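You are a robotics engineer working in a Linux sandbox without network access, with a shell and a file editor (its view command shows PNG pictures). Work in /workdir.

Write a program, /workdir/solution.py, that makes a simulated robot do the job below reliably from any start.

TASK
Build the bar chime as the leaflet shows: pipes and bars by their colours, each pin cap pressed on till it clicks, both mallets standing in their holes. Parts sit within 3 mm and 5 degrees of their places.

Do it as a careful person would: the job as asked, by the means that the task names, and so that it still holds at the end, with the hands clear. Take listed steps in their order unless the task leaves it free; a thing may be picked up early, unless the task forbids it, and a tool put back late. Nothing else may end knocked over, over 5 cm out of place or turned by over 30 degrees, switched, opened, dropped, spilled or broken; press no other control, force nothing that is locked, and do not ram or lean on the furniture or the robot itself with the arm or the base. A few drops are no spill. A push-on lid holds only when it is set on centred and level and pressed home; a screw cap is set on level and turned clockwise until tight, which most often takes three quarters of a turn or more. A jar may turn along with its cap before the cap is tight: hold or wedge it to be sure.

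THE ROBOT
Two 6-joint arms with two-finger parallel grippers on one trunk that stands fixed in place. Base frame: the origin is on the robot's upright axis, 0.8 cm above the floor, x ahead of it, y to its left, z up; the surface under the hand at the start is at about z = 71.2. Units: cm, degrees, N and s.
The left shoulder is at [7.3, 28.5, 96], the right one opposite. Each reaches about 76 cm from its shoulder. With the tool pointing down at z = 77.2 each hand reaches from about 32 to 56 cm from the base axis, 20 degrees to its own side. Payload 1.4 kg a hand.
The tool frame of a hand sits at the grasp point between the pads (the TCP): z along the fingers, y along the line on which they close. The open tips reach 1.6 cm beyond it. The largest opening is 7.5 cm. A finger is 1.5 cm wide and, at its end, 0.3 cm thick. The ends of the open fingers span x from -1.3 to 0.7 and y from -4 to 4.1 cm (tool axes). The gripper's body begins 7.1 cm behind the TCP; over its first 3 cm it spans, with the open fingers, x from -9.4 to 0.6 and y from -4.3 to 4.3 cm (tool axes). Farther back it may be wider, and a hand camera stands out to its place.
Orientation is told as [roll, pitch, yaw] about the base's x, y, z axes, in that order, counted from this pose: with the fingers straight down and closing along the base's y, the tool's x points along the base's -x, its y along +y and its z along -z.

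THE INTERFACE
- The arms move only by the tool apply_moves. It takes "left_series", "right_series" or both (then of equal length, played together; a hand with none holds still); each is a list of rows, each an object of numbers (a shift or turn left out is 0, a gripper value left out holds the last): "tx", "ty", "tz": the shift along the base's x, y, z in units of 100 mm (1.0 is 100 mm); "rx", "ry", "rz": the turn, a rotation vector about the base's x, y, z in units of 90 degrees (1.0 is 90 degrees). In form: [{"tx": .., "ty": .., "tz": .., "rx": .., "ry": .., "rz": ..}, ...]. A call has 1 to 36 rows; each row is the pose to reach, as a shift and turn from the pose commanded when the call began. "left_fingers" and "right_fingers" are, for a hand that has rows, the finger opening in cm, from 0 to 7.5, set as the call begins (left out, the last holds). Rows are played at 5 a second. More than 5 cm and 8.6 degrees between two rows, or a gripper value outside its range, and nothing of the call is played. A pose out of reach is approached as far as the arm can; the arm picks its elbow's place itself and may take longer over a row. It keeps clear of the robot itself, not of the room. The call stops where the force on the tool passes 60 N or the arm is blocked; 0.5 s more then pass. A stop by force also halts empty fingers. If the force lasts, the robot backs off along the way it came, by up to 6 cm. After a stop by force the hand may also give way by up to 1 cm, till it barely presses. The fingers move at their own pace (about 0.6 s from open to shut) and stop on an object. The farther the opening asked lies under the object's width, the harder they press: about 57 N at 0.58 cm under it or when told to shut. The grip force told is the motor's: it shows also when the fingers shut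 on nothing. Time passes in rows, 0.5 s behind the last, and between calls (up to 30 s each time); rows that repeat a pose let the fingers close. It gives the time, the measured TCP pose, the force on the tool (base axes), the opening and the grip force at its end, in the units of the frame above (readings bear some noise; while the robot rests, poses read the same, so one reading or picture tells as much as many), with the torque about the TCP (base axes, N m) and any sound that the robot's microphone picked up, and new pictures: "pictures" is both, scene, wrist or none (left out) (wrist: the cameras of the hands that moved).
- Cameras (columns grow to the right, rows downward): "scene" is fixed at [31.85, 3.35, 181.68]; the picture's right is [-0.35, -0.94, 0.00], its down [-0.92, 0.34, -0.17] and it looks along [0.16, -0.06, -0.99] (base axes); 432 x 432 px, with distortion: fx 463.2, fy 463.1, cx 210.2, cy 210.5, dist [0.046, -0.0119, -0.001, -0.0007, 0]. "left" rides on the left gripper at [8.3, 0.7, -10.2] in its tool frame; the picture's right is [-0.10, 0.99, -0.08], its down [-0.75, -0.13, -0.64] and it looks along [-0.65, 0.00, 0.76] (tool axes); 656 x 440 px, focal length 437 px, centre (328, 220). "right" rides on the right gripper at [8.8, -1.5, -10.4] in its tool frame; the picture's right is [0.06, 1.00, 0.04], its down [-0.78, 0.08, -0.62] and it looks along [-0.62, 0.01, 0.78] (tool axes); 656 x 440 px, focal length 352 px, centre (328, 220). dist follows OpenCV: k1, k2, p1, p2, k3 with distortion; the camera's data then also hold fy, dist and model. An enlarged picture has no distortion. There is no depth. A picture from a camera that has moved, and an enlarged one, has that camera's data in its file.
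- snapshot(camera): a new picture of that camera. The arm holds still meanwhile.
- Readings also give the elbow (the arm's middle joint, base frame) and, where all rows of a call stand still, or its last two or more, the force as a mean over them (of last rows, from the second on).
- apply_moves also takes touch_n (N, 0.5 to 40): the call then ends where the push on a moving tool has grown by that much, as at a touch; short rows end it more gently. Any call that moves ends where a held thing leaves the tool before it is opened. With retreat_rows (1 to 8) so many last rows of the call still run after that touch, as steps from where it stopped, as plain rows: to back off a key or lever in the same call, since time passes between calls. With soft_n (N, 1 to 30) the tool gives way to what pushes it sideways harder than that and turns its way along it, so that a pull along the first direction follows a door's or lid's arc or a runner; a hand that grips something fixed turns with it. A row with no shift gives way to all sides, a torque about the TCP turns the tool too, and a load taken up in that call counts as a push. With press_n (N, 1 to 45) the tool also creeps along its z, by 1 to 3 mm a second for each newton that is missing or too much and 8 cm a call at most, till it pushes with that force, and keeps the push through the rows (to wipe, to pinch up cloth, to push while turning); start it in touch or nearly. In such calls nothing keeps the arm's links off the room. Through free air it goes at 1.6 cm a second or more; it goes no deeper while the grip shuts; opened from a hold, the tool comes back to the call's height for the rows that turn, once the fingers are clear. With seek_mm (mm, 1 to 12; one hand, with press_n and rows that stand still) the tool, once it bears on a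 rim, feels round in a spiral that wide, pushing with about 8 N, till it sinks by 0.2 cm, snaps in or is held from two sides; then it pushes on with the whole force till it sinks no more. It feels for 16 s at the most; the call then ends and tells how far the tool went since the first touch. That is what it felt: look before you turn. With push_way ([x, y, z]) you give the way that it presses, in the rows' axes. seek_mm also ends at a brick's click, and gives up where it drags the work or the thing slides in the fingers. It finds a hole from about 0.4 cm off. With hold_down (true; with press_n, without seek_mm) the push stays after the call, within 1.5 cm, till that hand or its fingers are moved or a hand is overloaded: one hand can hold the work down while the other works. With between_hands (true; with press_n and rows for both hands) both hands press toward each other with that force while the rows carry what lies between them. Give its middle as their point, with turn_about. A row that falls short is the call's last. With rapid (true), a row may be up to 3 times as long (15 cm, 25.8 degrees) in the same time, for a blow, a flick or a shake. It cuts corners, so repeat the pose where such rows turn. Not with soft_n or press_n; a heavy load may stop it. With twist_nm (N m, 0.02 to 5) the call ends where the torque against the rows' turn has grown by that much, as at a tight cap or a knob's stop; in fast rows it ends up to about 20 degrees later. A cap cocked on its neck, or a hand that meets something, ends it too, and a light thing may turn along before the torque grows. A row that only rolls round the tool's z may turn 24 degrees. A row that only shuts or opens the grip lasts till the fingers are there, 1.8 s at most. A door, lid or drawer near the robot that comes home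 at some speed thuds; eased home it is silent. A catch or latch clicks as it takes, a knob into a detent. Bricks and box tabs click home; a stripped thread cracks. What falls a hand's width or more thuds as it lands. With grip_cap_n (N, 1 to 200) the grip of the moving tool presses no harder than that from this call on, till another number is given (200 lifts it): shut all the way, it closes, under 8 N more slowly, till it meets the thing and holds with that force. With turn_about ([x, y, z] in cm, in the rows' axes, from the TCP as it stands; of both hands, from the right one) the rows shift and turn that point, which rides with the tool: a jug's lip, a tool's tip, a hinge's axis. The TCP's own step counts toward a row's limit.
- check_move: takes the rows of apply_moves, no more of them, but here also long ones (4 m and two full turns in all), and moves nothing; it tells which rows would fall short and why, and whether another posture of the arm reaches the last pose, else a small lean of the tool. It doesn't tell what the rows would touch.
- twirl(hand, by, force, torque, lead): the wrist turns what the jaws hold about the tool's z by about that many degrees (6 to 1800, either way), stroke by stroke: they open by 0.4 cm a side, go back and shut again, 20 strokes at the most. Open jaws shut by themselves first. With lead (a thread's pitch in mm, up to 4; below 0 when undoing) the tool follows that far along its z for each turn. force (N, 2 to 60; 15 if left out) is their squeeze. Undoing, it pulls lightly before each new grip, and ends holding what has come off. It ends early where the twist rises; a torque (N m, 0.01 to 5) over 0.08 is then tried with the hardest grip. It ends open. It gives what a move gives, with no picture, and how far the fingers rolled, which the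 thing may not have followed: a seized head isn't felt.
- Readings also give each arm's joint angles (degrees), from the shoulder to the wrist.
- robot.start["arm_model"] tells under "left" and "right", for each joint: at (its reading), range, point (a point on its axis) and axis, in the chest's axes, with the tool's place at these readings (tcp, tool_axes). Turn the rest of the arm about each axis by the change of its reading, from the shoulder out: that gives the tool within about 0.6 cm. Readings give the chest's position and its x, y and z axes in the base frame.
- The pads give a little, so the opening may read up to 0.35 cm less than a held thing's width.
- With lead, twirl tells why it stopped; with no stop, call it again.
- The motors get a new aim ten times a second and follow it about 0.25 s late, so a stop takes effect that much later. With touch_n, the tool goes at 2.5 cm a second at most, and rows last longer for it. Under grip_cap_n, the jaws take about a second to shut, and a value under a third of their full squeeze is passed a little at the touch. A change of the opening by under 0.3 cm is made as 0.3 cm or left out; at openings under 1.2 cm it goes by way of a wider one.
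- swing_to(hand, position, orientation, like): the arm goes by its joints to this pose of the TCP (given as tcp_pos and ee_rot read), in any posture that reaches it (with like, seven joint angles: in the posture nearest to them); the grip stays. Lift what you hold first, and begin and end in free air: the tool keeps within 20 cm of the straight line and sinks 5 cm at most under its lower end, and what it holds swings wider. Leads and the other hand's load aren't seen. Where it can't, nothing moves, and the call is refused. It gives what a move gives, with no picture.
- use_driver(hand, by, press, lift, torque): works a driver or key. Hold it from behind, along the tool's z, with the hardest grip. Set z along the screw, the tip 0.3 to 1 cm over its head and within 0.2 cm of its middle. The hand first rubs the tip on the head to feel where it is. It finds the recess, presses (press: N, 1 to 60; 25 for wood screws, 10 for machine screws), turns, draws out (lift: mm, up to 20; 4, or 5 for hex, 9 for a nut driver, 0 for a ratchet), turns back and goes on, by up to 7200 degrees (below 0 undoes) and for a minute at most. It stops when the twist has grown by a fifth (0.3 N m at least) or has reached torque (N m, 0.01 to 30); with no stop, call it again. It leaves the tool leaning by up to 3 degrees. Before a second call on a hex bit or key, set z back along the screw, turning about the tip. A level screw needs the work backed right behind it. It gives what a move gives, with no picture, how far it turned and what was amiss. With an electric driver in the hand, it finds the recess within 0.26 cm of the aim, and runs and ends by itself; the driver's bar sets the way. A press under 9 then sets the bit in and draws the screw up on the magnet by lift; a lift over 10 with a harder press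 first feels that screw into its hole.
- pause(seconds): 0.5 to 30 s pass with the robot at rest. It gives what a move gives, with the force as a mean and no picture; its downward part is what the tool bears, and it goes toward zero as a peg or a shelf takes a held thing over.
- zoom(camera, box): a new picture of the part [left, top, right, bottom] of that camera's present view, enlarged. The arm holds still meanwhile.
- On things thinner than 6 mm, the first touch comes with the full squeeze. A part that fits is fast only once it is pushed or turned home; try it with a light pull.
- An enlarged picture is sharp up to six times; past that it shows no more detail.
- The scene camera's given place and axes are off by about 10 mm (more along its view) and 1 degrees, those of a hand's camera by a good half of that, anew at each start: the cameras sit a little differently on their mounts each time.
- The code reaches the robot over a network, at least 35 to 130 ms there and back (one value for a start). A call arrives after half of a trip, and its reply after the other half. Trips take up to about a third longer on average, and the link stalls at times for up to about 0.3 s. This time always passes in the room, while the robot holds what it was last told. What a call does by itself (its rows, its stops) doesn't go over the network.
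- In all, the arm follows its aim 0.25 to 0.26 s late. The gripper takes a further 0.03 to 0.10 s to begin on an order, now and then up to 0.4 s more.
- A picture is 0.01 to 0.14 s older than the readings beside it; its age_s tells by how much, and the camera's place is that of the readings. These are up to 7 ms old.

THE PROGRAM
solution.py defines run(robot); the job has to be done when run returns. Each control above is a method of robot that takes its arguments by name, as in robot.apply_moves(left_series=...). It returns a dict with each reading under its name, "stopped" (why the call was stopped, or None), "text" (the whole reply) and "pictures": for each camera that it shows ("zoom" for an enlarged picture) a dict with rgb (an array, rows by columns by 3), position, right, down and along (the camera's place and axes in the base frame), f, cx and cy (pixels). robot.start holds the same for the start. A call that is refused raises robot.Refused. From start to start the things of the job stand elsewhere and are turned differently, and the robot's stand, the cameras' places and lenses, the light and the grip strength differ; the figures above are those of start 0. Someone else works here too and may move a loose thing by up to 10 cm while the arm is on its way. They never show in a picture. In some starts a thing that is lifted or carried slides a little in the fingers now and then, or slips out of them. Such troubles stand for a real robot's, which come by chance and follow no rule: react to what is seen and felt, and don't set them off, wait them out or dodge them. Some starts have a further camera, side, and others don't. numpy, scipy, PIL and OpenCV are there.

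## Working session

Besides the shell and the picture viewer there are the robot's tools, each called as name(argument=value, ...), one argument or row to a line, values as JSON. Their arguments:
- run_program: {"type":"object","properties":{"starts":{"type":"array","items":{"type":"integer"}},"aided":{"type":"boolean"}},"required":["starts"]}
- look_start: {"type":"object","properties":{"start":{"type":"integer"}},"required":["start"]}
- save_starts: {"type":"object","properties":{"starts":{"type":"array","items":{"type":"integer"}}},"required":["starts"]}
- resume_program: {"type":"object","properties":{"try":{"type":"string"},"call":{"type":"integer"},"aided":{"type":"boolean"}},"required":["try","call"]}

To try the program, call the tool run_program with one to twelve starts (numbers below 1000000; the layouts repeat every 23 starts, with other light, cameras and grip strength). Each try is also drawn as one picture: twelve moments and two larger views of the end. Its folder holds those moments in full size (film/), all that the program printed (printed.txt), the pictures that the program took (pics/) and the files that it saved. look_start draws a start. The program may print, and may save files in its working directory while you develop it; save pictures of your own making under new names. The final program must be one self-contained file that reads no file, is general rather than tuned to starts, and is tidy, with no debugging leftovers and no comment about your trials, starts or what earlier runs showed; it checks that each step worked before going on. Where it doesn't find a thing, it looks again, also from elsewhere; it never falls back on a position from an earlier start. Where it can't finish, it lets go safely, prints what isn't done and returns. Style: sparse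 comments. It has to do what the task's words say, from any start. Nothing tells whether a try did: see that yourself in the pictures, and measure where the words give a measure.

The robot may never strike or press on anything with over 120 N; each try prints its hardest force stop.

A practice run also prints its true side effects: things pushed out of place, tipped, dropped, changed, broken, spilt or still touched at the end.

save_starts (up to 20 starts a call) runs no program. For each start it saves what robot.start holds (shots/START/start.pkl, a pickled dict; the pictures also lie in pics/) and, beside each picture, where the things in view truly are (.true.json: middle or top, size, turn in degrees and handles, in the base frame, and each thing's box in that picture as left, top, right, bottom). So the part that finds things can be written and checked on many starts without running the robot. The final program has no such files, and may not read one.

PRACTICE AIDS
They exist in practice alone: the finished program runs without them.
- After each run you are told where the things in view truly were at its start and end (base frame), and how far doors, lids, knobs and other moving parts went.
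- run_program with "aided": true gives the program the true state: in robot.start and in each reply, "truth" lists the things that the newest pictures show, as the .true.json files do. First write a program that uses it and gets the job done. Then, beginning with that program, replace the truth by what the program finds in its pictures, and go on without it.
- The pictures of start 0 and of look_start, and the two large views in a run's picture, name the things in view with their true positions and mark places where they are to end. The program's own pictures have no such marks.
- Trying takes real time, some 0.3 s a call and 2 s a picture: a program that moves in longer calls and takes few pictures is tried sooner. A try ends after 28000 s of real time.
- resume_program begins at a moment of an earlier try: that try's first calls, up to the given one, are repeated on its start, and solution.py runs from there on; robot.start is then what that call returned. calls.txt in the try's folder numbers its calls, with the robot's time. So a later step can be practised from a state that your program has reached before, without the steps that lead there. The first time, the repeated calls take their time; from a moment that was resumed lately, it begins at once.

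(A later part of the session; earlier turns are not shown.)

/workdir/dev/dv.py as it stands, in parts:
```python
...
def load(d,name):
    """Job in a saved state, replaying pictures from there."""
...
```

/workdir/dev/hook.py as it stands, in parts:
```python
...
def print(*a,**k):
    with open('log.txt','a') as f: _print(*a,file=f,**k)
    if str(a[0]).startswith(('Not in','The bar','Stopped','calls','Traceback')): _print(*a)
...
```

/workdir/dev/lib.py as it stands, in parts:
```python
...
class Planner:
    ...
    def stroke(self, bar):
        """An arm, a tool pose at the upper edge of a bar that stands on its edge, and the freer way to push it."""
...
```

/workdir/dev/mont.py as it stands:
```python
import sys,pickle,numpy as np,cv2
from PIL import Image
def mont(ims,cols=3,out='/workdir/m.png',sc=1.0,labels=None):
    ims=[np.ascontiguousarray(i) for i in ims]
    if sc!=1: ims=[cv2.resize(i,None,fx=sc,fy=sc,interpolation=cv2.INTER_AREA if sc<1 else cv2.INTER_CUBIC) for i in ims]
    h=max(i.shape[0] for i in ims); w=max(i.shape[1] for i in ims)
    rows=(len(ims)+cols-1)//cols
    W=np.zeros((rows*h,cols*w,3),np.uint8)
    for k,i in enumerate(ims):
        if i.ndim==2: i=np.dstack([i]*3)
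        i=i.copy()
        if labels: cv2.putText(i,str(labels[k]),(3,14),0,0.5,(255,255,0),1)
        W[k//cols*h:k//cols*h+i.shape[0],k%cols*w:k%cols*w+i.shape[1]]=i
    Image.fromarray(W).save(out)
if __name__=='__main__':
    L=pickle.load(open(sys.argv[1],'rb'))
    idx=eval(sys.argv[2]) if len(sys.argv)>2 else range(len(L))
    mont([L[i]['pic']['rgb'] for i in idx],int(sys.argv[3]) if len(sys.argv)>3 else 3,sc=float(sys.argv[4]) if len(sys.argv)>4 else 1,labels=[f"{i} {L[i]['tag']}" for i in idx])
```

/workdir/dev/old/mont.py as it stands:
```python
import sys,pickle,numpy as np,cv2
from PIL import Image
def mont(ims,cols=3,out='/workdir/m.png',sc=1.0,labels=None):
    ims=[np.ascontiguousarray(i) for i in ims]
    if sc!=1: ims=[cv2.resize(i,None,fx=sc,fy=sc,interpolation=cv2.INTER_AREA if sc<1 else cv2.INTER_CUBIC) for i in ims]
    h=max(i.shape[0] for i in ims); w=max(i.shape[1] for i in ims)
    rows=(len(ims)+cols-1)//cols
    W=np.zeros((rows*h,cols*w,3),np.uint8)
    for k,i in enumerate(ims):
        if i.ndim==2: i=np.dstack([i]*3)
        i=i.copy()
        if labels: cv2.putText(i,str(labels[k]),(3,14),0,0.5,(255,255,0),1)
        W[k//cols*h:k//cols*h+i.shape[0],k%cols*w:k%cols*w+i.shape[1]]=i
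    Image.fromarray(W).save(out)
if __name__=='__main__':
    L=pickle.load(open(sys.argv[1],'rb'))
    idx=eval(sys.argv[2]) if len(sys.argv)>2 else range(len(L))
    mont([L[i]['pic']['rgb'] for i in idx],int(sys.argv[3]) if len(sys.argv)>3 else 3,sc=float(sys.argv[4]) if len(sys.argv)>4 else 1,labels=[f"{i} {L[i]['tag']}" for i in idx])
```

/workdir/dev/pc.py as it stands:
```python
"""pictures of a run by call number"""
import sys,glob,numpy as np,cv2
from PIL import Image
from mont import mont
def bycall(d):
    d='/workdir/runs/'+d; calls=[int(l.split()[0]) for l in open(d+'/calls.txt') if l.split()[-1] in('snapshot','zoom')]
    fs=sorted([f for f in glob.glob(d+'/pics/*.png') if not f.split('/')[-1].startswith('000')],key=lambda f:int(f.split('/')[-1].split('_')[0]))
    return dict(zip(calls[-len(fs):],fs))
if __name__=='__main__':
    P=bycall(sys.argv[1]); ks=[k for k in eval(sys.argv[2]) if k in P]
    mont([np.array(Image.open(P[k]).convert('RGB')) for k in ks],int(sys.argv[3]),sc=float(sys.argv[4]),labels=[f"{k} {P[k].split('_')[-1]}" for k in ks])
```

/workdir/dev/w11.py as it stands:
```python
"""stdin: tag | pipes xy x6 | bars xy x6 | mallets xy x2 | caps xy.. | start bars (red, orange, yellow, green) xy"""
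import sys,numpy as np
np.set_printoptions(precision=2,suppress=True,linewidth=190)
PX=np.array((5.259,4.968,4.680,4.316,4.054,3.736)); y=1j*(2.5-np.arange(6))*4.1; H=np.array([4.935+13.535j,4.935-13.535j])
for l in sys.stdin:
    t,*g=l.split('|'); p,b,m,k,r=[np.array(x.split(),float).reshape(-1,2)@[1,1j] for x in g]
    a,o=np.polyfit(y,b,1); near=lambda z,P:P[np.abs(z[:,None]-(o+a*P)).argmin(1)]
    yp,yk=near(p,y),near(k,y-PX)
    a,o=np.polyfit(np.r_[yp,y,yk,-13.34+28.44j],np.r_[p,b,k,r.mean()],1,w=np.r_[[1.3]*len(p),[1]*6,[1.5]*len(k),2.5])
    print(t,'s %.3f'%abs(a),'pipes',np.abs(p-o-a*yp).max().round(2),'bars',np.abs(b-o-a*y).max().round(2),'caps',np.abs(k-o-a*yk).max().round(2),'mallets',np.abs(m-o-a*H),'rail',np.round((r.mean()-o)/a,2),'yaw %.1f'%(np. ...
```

View /workdir/m.png

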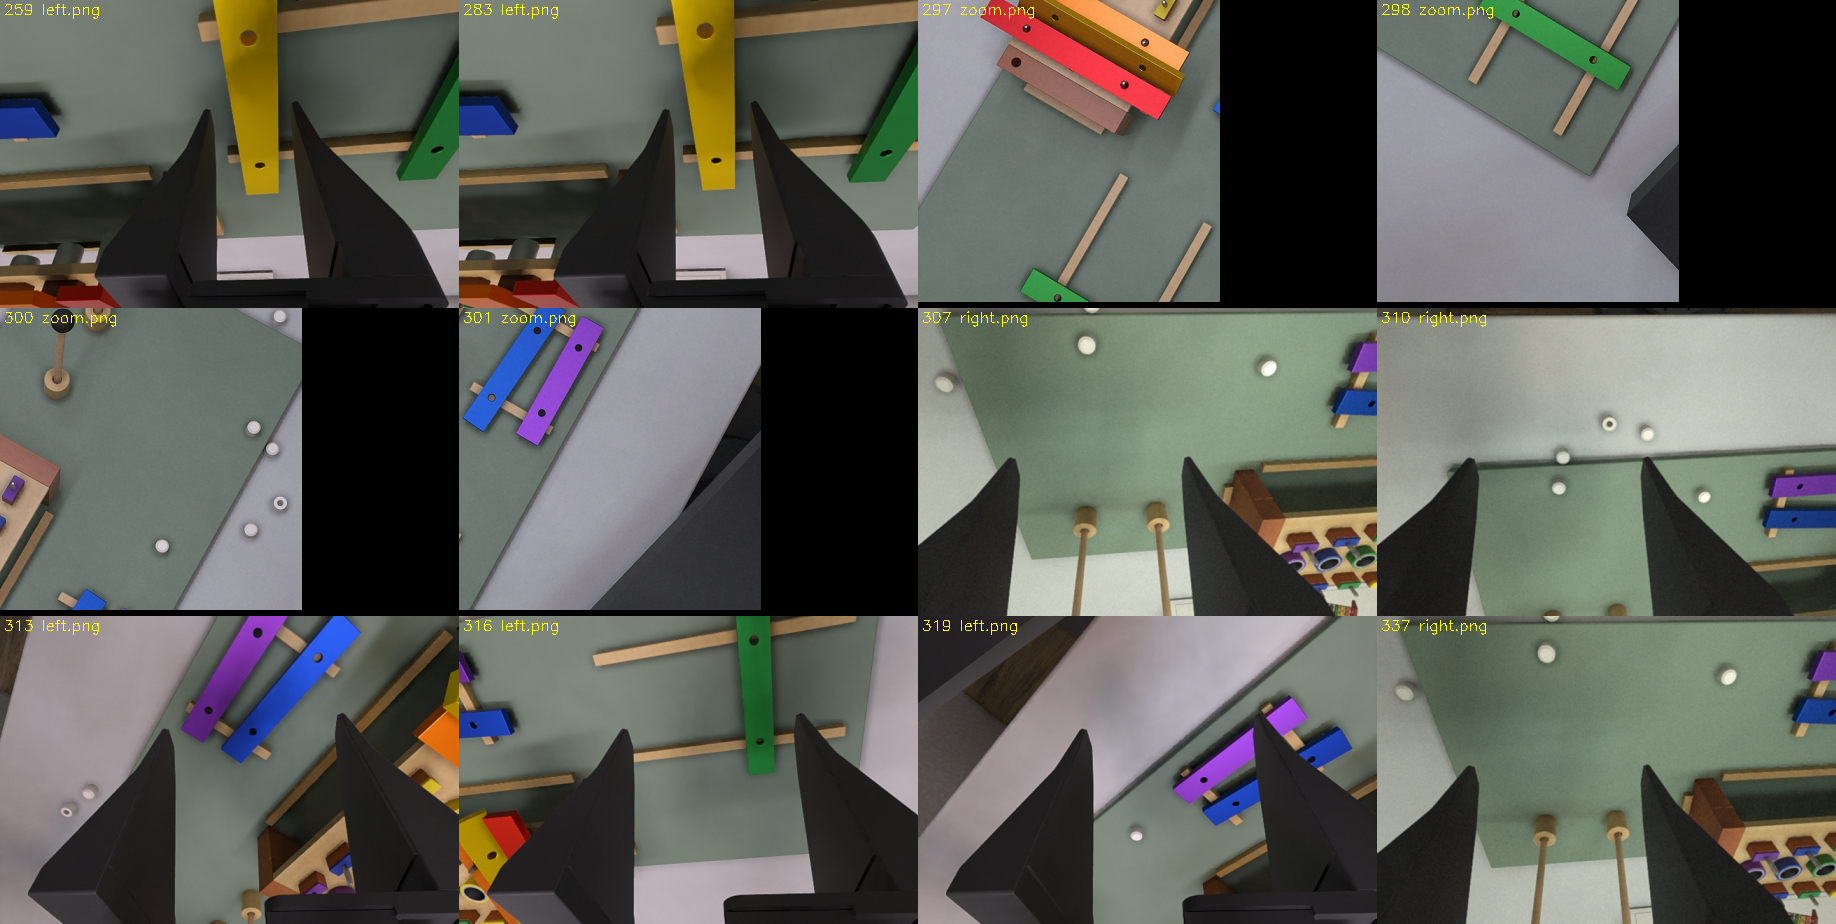

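```bash
cd /workdir; cd dev; python - <<'E'
import glob,re,numpy as np
for r in ('035','039','040','041','042','044','045','047'):
    out=[]
    for d in sorted(glob.glob(f'/workdir/runs/{r}_*')):
        s=''.join({'apply_moves':'a','swing_to':'a'}.get(l.split()[-1],'p') for l in open(d+'/calls.txt'))
        seq=re.sub(r'(?<!a)a{6,7}ppp(?!p)','R',s); out.append((d.split('start')[-1],[len(x) for x in re.findall('R+',seq)]))
    n=[x for _,v in out for x in v]; print(r,'mean %.1f'%np.mean(n),out)
E
```

```text
035 mean 2.4 [('46', [5, 2]), ('48', [2, 1]), ('50', [4, 4]), ('51', [1, 2]), ('53', [4, 3]), ('54', [1, 3]), ('55', [1, 1]), ('57', [2, 3])]
039 mean 3.4 [('102', [3, 1]), ('103', [6, 1]), ('94', [2, 2]), ('95', [1, 5]), ('96', [4, 2]), ('97', [1, 5, 1]), ('98', [13, 1]), ('99', [2, 7])]
040 mean 4.0 [('100', [3, 2]), ('101', [1, 11]), ('117', [1, 1]), ('120', [12, 1])]
041 mean 4.2 [('12', [1, 9]), ('13', [5, 2]), ('14', [1, 3]), ('15', [3, 13, 6]), ('16', []), ('17', [1, 2])]
042 mean 6.2 [('16', [3, 3]), ('17', [6, 13])]
044 mean 3.7 [('121', [3, 3]), ('123', [5, 9]), ('17', [1, 2, 1]), ('40', [2, 13, 1]), ('62', [3, 1])]
045 mean 2.8 [('116', [2, 10]), ('126', [3, 1]), ('144', [2, 1]), ('146', [3, 1]), ('63', [3, 2])]
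047 mean 3.6 [('18', [1, 1]), ('19', [1, 1]), ('20', []), ('21', [1, 5]), ('22', [2, 13, 4]), ('35', [9, 3]), ('36', [1, 5, 4]), ('37', [4, 5]), ('38', [2, 2]), ('39', [7, 1])]
```

```bash
cd /workdir
cat dev/inj2.py; python - <<'E'
import pickle
L=pickle.load(open('/workdir/runs/046_start16/rec.pkl','rb'))
for n,k,r in L[:7]: print(n,k,len(r.get('truth',[])))
print([t for t in L[3][2]['truth'] if 'yellow tone' in t['name']])
E
sed -n 25,80p src/1_vis.py
```

```text
def main(robot):
    global LIMIT; LIMIT=1250
    rng=np.random.default_rng(int(abs(robot.start['left_tcp_pos'][0])*1000)); dropped=set()
    @wrap(Job,'travel')
    def _(old,J,arm,T,width=None):
        if isinstance(arm.load,Bar) and arm.load.name not in dropped:
            dropped.add(arm.load.name); rows=J.plan.route(arm,T,arm.width); h=rng.uniform(3,8.5); z0=arm.load.T[2,3]
            k=next((i for i,r in enumerate(rows) if (arm.true(r)@arm.hold)[2,3]-z0>h),len(rows)//2)
            if k: arm.run(rows[:k])
            arm.play((rows[k:]+rows[-1:]*3)[:3],arm.load.width+.5); arm.play([arm.aim]*3,0); raise Trouble('INJ%d'%h)
        return old(J,arm,T,width)
    _run(robot)
start {} 16
apply_moves {} 16
apply_moves {} 16
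snapshot {'camera': 'scene'} 16
zoom {'camera': 'scene', 'box': [207, 149, 335, 277]} 16
apply_moves {'left_fingers': 7.5} 16
apply_moves {'left_fingers': 7.5} 16
[{'name': 'yellow tone bar', 'centre': [38.3, 23.6, 74.5], 'size': [2.5, 16.8, 0.8], 'yaw': -80.0, 'tilt': 0, 'foot_top_z': [74.1, 74.9]}]
# ---------------------------------------------------------------- geometry

def unit(v):
    v = np.asarray(v, float)
    return v / np.maximum(np.linalg.norm(v, axis=-1, keepdims=True), 1e-12)


def pose(p=(0, 0, 0), R=None):
    T = np.eye(4)
    T[:3, 3] = p
    if R is not None:
        T[:3, :3] = R
    return T


def turn(rotvec_deg):
    return Rotation.from_rotvec(np.array(rotvec_deg, float), degrees=True).as_matrix()


def rotvec(R):
    return Rotation.from_matrix(np.array(R[:3, :3])).as_rotvec(degrees=True)


def inv(T):
    return pose(-T[:3, :3].T @ T[:3, 3], T[:3, :3].T)


def carry(T, points):
    return np.asarray(points, float) @ T[:3, :3].T + T[:3, 3]


def nudged(T, step):
    """T shifted by step[:3] (cm) and turned about its own origin by step[3:] (degrees)."""
    return pose(T[:3, 3] + step[:3], turn(step[3:]) @ T[:3, :3])


def offset(A, B):
    """The step that nudges B onto A."""
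    return np.r_[A[:3, 3] - B[:3, 3], rotvec(A[:3, :3] @ B[:3, :3].T)]


def raised(T, height):
    lifted = T.copy()
    lifted[..., 2, 3] += height
    return lifted


def swing(a, b):
    """The smallest turn (a rotation vector in degrees) from direction a to direction b."""
    axis = np.cross(a, b)
    return unit(axis + [1e-9, 0, 0]) * np.degrees(np.arctan2(np.linalg.norm(axis), np.dot(a, b)))


def spun(T, angle):
    return T @ pose(R=turn((0, 0, angle)))
```

```bash
cd /workdir && cmp solution.py runs/047_start18/solution.py && echo same && wc -l solution.py && awk 'length>120' solution.py | wc -l && ls runs | tail -12 && grep -n "open(\|import \|print(" solution.py | head -60
```

```text
same
2110 solution.py
0
046_start47
046_start75
047_start18
047_start19
047_start20
047_start21
047_start22
047_start35
047_start36
047_start37
047_start38
047_start39
6:import functools
7:import itertools
8:from collections import namedtuple
9:from contextlib import suppress
11:import cv2
12:import numpy as np
13:from scipy.linalg import block_diag
14:from scipy.optimize import least_squares, linear_sum_assignment
15:from scipy.sparse.csgraph import dijkstra
16:from scipy.spatial import ConvexHull
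17:from scipy.spatial.distance import cdist
18:from scipy.spatial.transform import Rotation
2073:                print(f"Looking again: {trouble}.")
2102:            print(f"Looking again: {trouble}.")
2107:        print(f"Stopped: {trouble}.")
2110:    print("Not in place: " + ", ".join(left) + "." if left else "The bar chime is built.")
```

```bash
cd /workdir && for d in runs/047_*; do echo "== $d"; cat $d/printed.txt | head -30; done
```

```text
== runs/047_start18
Looking again: the pin cap is not where it was.
The bar chime is built.
== runs/047_start19
The bar chime is built.
== runs/047_start20
Looking again: left arm: stopped in row 6 (left hand): the held thing left the tool; the commanded pose is now the measured one.
Looking again: left arm: stopped in row 13 (left hand): the held thing left the tool; the commanded pose is now the measured one.
Looking again: no grip reaches the yellow bar.
Looking again: no grip reaches the yellow bar.
Looking again: no grip reaches the yellow bar.
Looking again: no grip reaches the yellow bar.
Looking again: left arm: held back.
Looking again: right arm: held back.
Looking again: left arm: held back.
Looking again: no grip reaches the yellow bar.
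Looking again: right arm: held back.
Looking again: the yellow bar is not where it was.
Looking again: left arm: held back.
Looking again: the yellow bar is not where it was.
Stopped: the yellow bar can't be fitted.
Not in place: yellow bar, green bar, blue bar, purple bar, pin cap, pin cap, pin cap, pin cap, pin cap, pin cap, mallet, mallet.
== runs/047_start21
Looking again: left arm: stopped in row 6 (left hand): the held thing left the tool; the commanded pose is now the measured one.
Looking again: left arm: stopped in row 4 (left hand): the held thing left the tool; the commanded pose is now the measured one.
The bar chime is built.
== runs/047_start22
Looking again: a mallet doesn't stand upright.
The bar chime is built.
== runs/047_start35
The bar chime is built.
== runs/047_start36
Looking again: a mallet doesn't stand upright.
The bar chime is built.
== runs/047_start37
The bar chime is built.
== runs/047_start38
The bar chime is built.
== runs/047_start39
Looking again: the blue pipe is not where it was.
The bar chime is built.
```

```bash
cd /workdir && ls runs/047_start22 && head -c 700 runs/047_start22/calls.txt && echo && for d in runs/047_*; do echo "$d calls=$(wc -l < $d/calls.txt) click=$(grep -ci click $d/calls.txt) thud=$(grep -ci thud $d/calls.txt) left_tool=$(grep -ci 'left the tool' $d/calls.txt) blocked=$(grep -ci blocked $d/calls.txt)"; done
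```

```text
calls.txt
film
film.png
pics
printed.txt
solution.py
1 2.8 s apply_moves
2 5.7 s apply_moves
3 5.8 s snapshot
4 9.8 s zoom
5 12.1 s apply_moves
6 13.3 s apply_moves
7 13.4 s snapshot
8 18.7 s apply_moves
9 19.9 s apply_moves
10 20.1 s snapshot
11 26.9 s apply_moves
12 28.1 s apply_moves
13 28.2 s snapshot
14 34.7 s apply_moves
15 35.9 s apply_moves
16 36.0 s snapshot
17 42.0 s apply_moves
18 43.2 s apply_moves
19 43.4 s snapshot
20 52.0 s apply_moves
21 53.2 s apply_moves
22 53.3 s snapshot
23 61.4 s apply_moves
24 62.6 s apply_moves
25 62.8 s snapshot
26 79.1 s apply_moves
27 82.9 s apply_moves
28 84.1 s apply_moves
29 84.2 s snapshot
30 90.0 s apply_moves
31 91.2 s apply_moves
32 91.3 s snapshot
33 96.8 s apply_moves
34 98.0 s apply_moves
35
runs/047_start18 calls=718 click=0 thud=0 left_tool=0 blocked=0
runs/047_start19 calls=615 click=0 thud=0 left_tool=0 blocked=0
runs/047_start20 calls=642 click=0 thud=0 left_tool=0 blocked=0
runs/047_start21 calls=684 click=0 thud=0 left_tool=0 blocked=0
runs/047_start22 calls=897 click=0 thud=0 left_tool=0 blocked=0
runs/047_start35 calls=712 click=0 thud=0 left_tool=0 blocked=0
runs/047_start36 calls=824 click=0 thud=0 left_tool=0 blocked=0
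runs/047_start37 calls=679 click=0 thud=0 left_tool=0 blocked=0
runs/047_start38 calls=685 click=0 thud=0 left_tool=0 blocked=0
runs/047_start39 calls=798 click=0 thud=0 left_tool=0 blocked=0
```

```bash
cd /workdir && python -m py_compile solution.py && echo compiles; grep -n -i "truth\|debug\|trial\|earlier run\|start [0-9]\|pickle\|imwrite\|np.load\|np.save\|time.sleep\|TODO" solution.py; echo "--- comments:"; grep -c "#" solution.py; echo "--- checker:"; cat dev/w11.py; echo "--- end of job:"; sed -n 1985,2110p solution.py
```

```text
compiles
--- comments:
25
--- checker:
"""stdin: tag | pipes xy x6 | bars xy x6 | mallets xy x2 | caps xy.. | start bars (red, orange, yellow, green) xy"""
import sys,numpy as np
np.set_printoptions(precision=2,suppress=True,linewidth=190)
PX=np.array((5.259,4.968,4.680,4.316,4.054,3.736)); y=1j*(2.5-np.arange(6))*4.1; H=np.array([4.935+13.535j,4.935-13.535j])
for l in sys.stdin:
    t,*g=l.split('|'); p,b,m,k,r=[np.array(x.split(),float).reshape(-1,2)@[1,1j] for x in g]
    a,o=np.polyfit(y,b,1); near=lambda z,P:P[np.abs(z[:,None]-(o+a*P)).argmin(1)]
    yp,yk=near(p,y),near(k,y-PX)
    a,o=np.polyfit(np.r_[yp,y,yk,-13.34+28.44j],np.r_[p,b,k,r.mean()],1,w=np.r_[[1.3]*len(p),[1]*6,[1.5]*len(k),2.5])
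    print(t,'s %.3f'%abs(a),'pipes',np.abs(p-o-a*yp).max().round(2),'bars',np.abs(b-o-a*y).max().round(2),'caps',np.abs(k-o-a*yk).max().round(2),'mallets',np.abs(m-o-a*H),'rail',np.round((r.mean()-o)/a,2),'yaw %.1f'%(np.degrees(np.angle(a))-90))
--- end of job:
            raise Trouble(f"the {part.name} doesn't sit in its place")

    def push_home(self, cap):
        """Presses a cap that is too tight for the grip with the shut fingertips till it clicks."""
        cap.T, point = self.bench.T @ cap.seat, self.bench.mouth(cap)
        pushes = self.plan.pushes(carry(cap.T, cap.high * UP))[:2]
        arm, T = pushes[cap.pushed % len(pushes)]
        cap.pushed += 1
        self.reach(arm, raised(T, RISE), 0)
        self.watch(arm, T, point)
        lags = arm.dip(T, 2.6, 1.5, TIP)
        if self.sight(arm, cap, loose(0.15, 1)) < 0.55 or not self.bench.on_pin(cap):
            self.bench.misses.append((cap.name, point))
            cap.T = None
            raise Trouble("the pin cap is not on its pin")
        T = pose(((arm.T @ arm.hold - cap.T)[:3, 3] - np.mean(lags, axis=0))) @ T
        arm.dip(T, 1.2, -0.2)
        arm.press(T, TIP, [38, 50, 60])
        arm.glide(raised(T, RISE))
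        cap.done = any(hand.clicked for hand in self.arms) or cap.pushed > 2 and self.bench.off_seat(cap)[1] < 0.04

    def tip_over(self, bar):
        """Pushes a bar that has landed on its edge over onto its face."""
        arm, T, way = self.plan.stroke(bar)
        self.reach(arm, raised(T, RISE), 7.5)
        planned = bar.T
        self.locate(arm, bar)
        T = pose((bar.T - planned)[:3, 3]) @ T
        arm.fingers(0)
        arm.dip(pose(-way) @ T, 2.4, 0)
        for end in (T, raised(T, RISE)):
            arm.glide(pose(way) @ end, 0.5)
        bar.T = None

    def set_down(self, move):
        arm = move.arm
        T = move.place @ inv(move.grip) @ inv(arm.hold)
        self.reach(arm, raised(T, 2.4))
        arm.dip(T, 1.8, -0.25)
        self.release(arm, move.target)

    def advance(self):
        """Carries the next part to its place, or a leg of the way."""
        part = self.bench.next_part()
        if self.bench.on_pin(part):
            self.push_home(part)
            return part.done
        if part.colour is not None and self.bench.at_seat(part, part.T[:3, 3]) and self.inspect(part):
            return True
        if isinstance(part, Bar) and part.T[2, 2] < 0.5:
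            self.tip_over(part)
            return False
        move = self.plan.next_move(part)
        self.plan.failed.append(move)
        if self.pick(move, part):
            if move.target is None:
                self.fit(move, part)
            else:
                self.set_down(move)
        self.plan.failed.pop()
        return part.done

    def free_hands(self):
        for arm in self.arms:
            if arm.load:
                arm.play([arm.aim] * 3)
                if arm.width > 0.45:
                    self.set_down(self.plan.way_down(arm))
                arm.load = None

    def set_up(self):
        for arm in self.arms:
            arm.fold()
        self.find_bench()
        self.calibrate()

    def place_next(self, look_first):
        """Fits one more part, looking at things afresh whenever a step fails."""
        self.plan.failed = []
        for _ in range(15):
            try:
                if look_first or self.bench.next_part().T is None:
                    self.free_hands()
                    self.survey()
                look_first = False
                if self.advance():
                    return
            except self.setbacks as trouble:
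                print(f"Looking again: {trouble}.")
                look_first = True
        raise Trouble(f"the {self.bench.next_part().name} can't be fitted")

    def build(self):
        bench = self.bench
        for kind in (bench.pipes, bench.bars, bench.caps, bench.mallets):
            for k in range(sum(not part.done for part in kind)):
                self.place_next(look_first=k == 0)

    def finish(self):
        """Lets go of whatever is held, on the mat or else on what lies under it, and draws the hands back."""
        with suppress(*self.setbacks):
            self.free_hands()
        for arm in self.arms:
            if arm.load:
                with suppress(*self.setbacks):
                    arm.play(arm.line(arm.T, raised(arm.T, self.bench.mat_z - arm.T[2, 3])), touch_n=8)
                    self.release(arm, arm.T @ arm.hold)
        if self.plan:
            self.park_both()


def run(robot):
    job = Job(robot)
    try:
        try:
            job.set_up()
        except job.setbacks as trouble:
            print(f"Looking again: {trouble}.")
            job.finish()
            job.set_up()
        job.build()
    except job.setbacks as trouble:
        print(f"Stopped: {trouble}.")
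    job.finish()
    left = [part.name for part in job.bench.parts if not part.done] if job.bench else ["all parts"]
    print("Not in place: " + ", ".join(left) + "." if left else "The bar chime is built.")
```

```bash
cd /workdir && grep -n "click" solution.py; sed -n 1925,1986p solution.py; ls runs/047_start22/film; python -c "
from PIL import Image; import glob
for f in sorted(glob.glob('runs/047_start22/film/*'))[-3:]: print(f, Image.open(f).size)
print(Image.open('runs/047_start22/film.png').size)"
```

```text
809:        self.bias, self.clicked = np.zeros(7), False
820:        self.clicked |= any(sound in str(reply.get("heard")) for sound in ("snap", "click"))
989:        """Pushes and eases off, with one force after the other till something clicks or the arm is stopped."""
993:            if self.clicked or self.play(rows):
1920:            if arm.clicked or self.entered(part, seat):
1971:        arm.clicked = self.plan.other(arm).clicked = False
1980:            part.done = arm.clicked
1988:        """Presses a cap that is too tight for the grip with the shut fingertips till it clicks."""
2004:        cap.done = any(hand.clicked for hand in self.arms) or cap.pushed > 2 and self.bench.off_seat(cap)[1] < 0.04
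        """Opens the fingers round the load, which then rests at T."""
        part, arm.load = arm.load, None
        part.T = T
        arm.fingers(part.width + 2 * SLACK)

    def release(self, arm, T):
        if arm.load:
            self.let_go(arm, T)
        arm.glide(raised(arm.T, RISE))

    def stand_up(self, arm, T, seat):
        """Lets a mallet go so that it stays upright in its loose hole, and rights it if it tips."""
        mallet, head = arm.load, self.gauge(arm)[:3, 3]
        T = middle = pose((seat[:3, 3] - carry(T, head)) * [1, 1, 0]) @ T
        for allowed in [0.17] * 7 + [0.21] * 3 + [0.25] * 2 + [np.inf]:
            arm.load = mallet
            arm.fingers(0, grip_cap_n=2)
            arm.run(arm.line(arm.true(arm.aim), T, 0.4) + arm.shaken(T, 0.5))
            arm.fingers(0, grip_cap_n=200)
            arm.run(arm.rows(arm.pushing(T, head, np.linspace(0, 1, 12)), 0.3))
            arm.run([arm.aim] * 11, mallet.width + 0.2)
            self.let_go(arm, seat)
            self.sight(arm, mallet, mallet.play)
            if self.bench.off_seat(mallet)[0] < allowed:
                return
            tipped = (mallet.T - seat)[:3, 3] * [1, 1, 0]
            arm.glide(pose(tipped) @ middle, 0.4)
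            T = pose(-0.15 * tipped) @ T

    def sits(self, arm, part):
        """Looks whether a part that was let go sits in its place."""
        share = self.sight(arm, part, part.play)
        beside, above, lean = self.bench.off_seat(part)
        part.done = share > 0.4 and max(beside, above) < 0.27 + 0.05 * max(len(self.plan.failed) - 3, 0) and lean < 4
        return part.done

    def inspect(self, part):
        """As sits, with both hands looking from the sides."""
        self.park(self.arms[0])
        for arm in self.arms:
            self.watch(arm, arm.T, self.bench.mouth(part) + UP * 4 * isinstance(part, Mallet))
        return self.sits(self.arms[1], part)

    def fit(self, move, part):
        """Puts the held part in its place."""
        arm, seat = move.arm, raised(move.place @ inv(move.grip), -part.drop)
        arm.clicked = self.plan.other(arm).clicked = False
        home = raised(self.insert(arm, seat), part.drop - part.entry)
        arm.glide(home, 0.5)
        if isinstance(part, Cap):
            arm.press(home, arm.hold[:3, 3], [24 if home[2, 2] < -0.6 else 10])  # a level hand drags the board along
        if isinstance(part, Mallet):
            self.stand_up(arm, home, seat)
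        self.release(arm, seat)
        if isinstance(part, Cap):
            part.done = arm.clicked
        elif isinstance(part, Mallet):  # setting one may tip the other
            if not all(self.inspect(mallet) for mallet in [part] + [m for m in self.bench.mallets if m.done]):
                raise Trouble("a mallet doesn't stand upright")
        elif not self.sits(arm, part):
            raise Trouble(f"the {part.name} doesn't sit in its place")

00_0s.png
01_52s.png
02_105s.png
03_194s.png
04_312s.png
05_464s.png
06_645s.png
07_866s.png
08_1071s.png
09_1307s.png
10_1527s.png
11_1802s.png
runs/047_start22/film/09_1307s.png (640, 400)
runs/047_start22/film/10_1527s.png (640, 400)
runs/047_start22/film/11_1802s.png (640, 400)
(1280, 1000)
```

View /workdir/runs/047_start22/film.png

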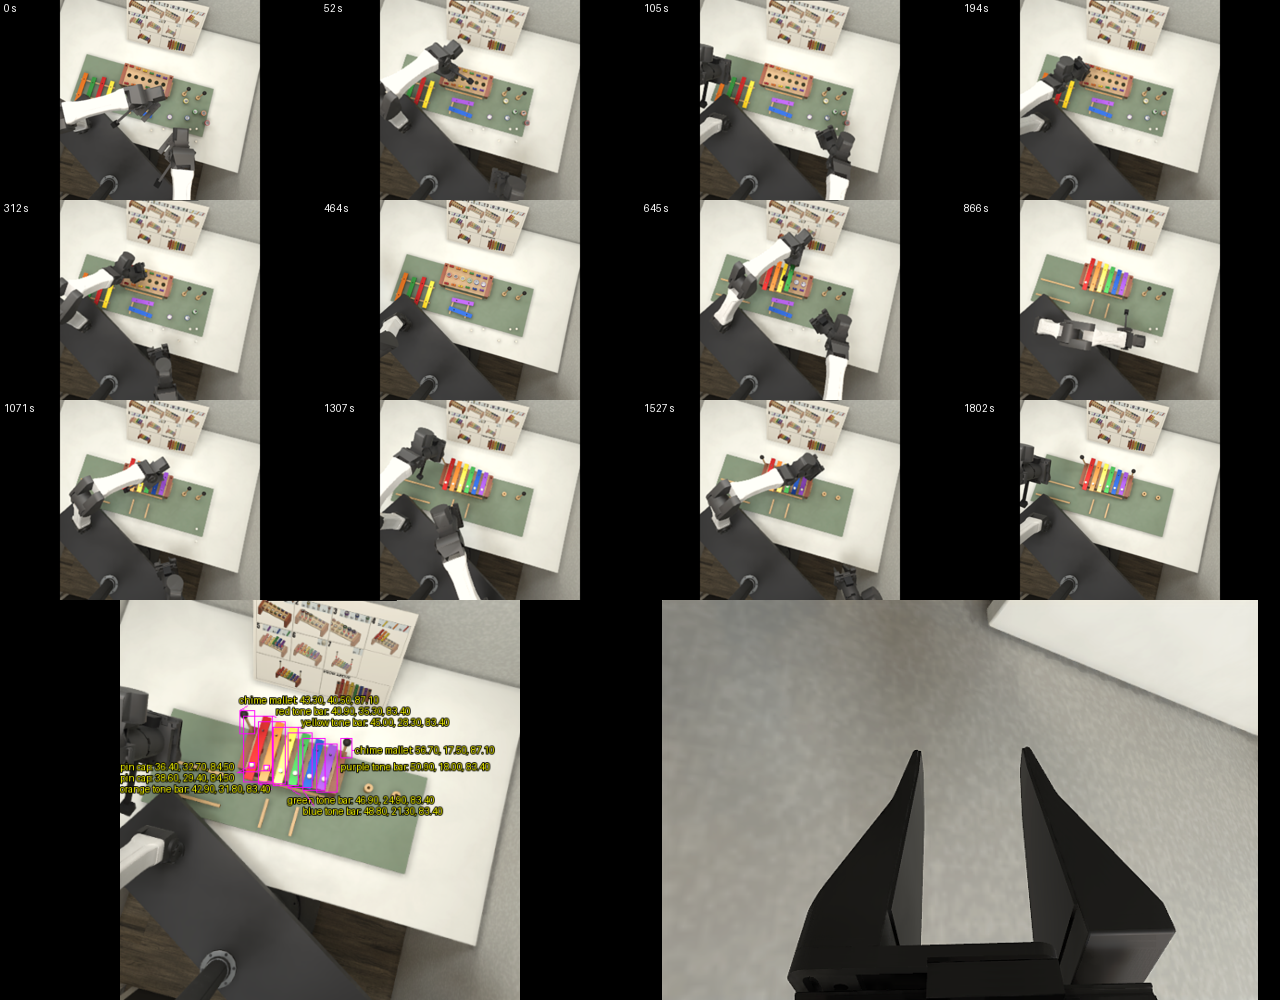

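```bash
cd /workdir && python - <<'E'
import glob, cv2, numpy as np
tiles=[]
for d in sorted(glob.glob('runs/047_*')):
    im=cv2.imread(sorted(glob.glob(d+'/film/*'))[-1])
    h=cv2.cvtColor(im,cv2.COLOR_BGR2HSV)
    m=(((h[...,0]<6)|(h[...,0]>172))&(h[...,1]>150)&(h[...,2]>110)).astype(np.uint8)
    n,l,s,c=cv2.connectedComponentsWithStats(m); x,y=c[1+s[1:,4].argmax()]
    sat=np.argwhere((h[...,1]>130)&(h[...,2]>110)); sat=sat[np.hypot(sat[:,1]-x,sat[:,0]-y)<90]; y,x=sat.mean(0)
    t=cv2.resize(cv2.getRectSubPix(im,(150,150),(float(x),float(y))),(390,390),interpolation=cv2.INTER_CUBIC)
    cv2.putText(t,d.split('_')[1],(6,22),0,0.7,(0,0,0),2); tiles.append(t)
cv2.imwrite('ends_047.png',np.vstack([np.hstack(tiles[:5]),np.hstack(tiles[5:])]))
E
```

```text
(no output)
```

View /workdir/ends_047.png

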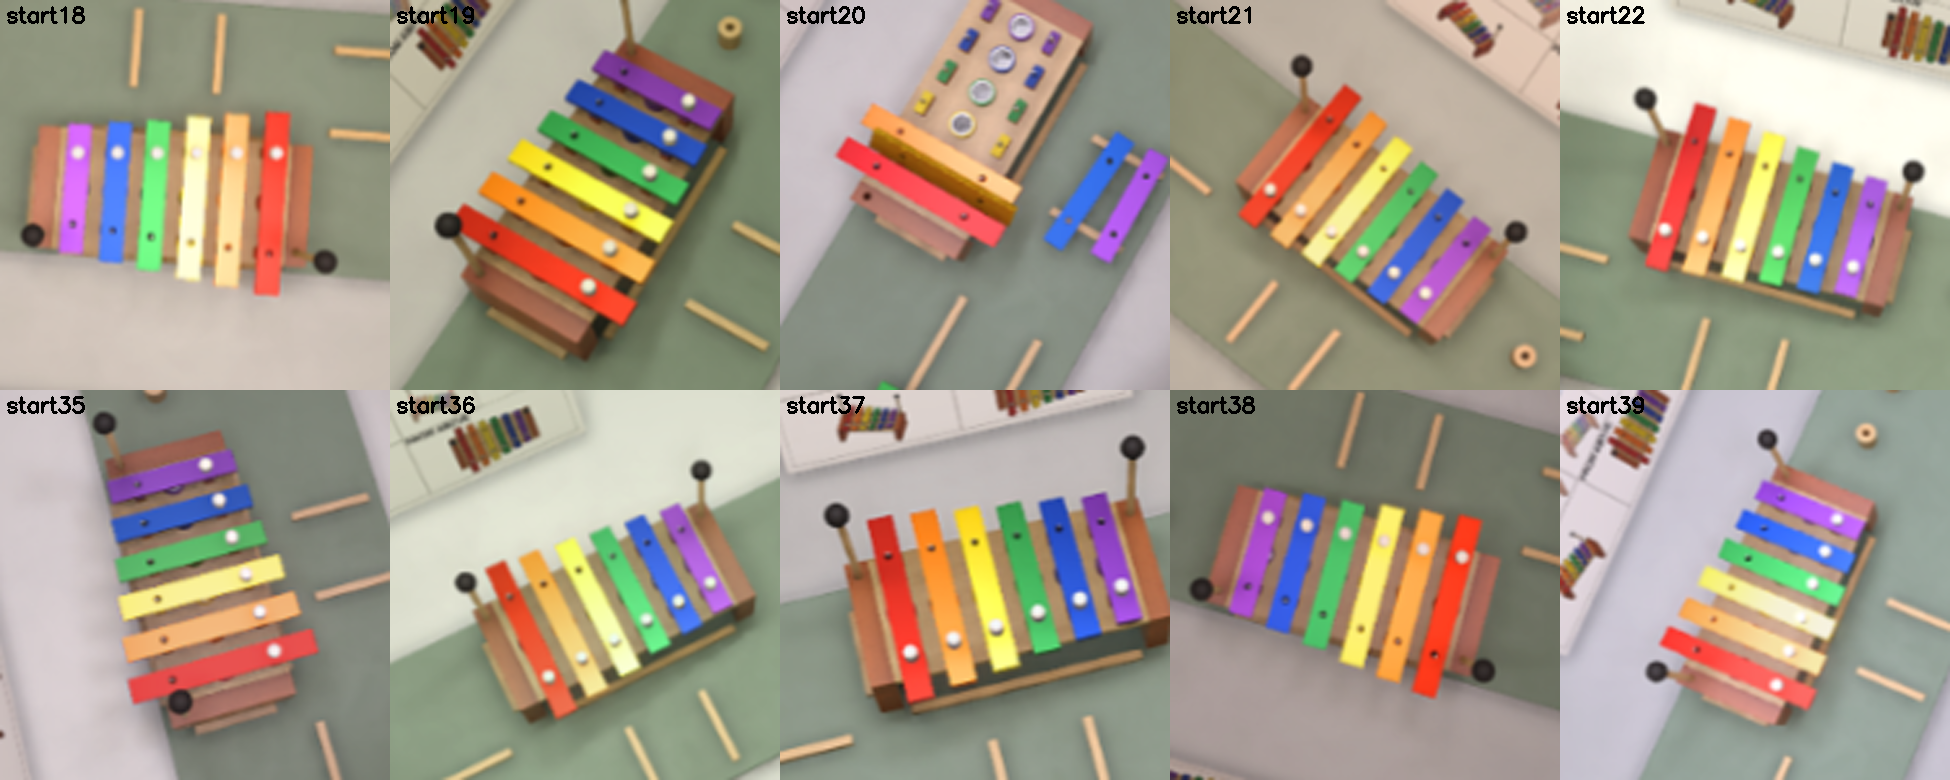

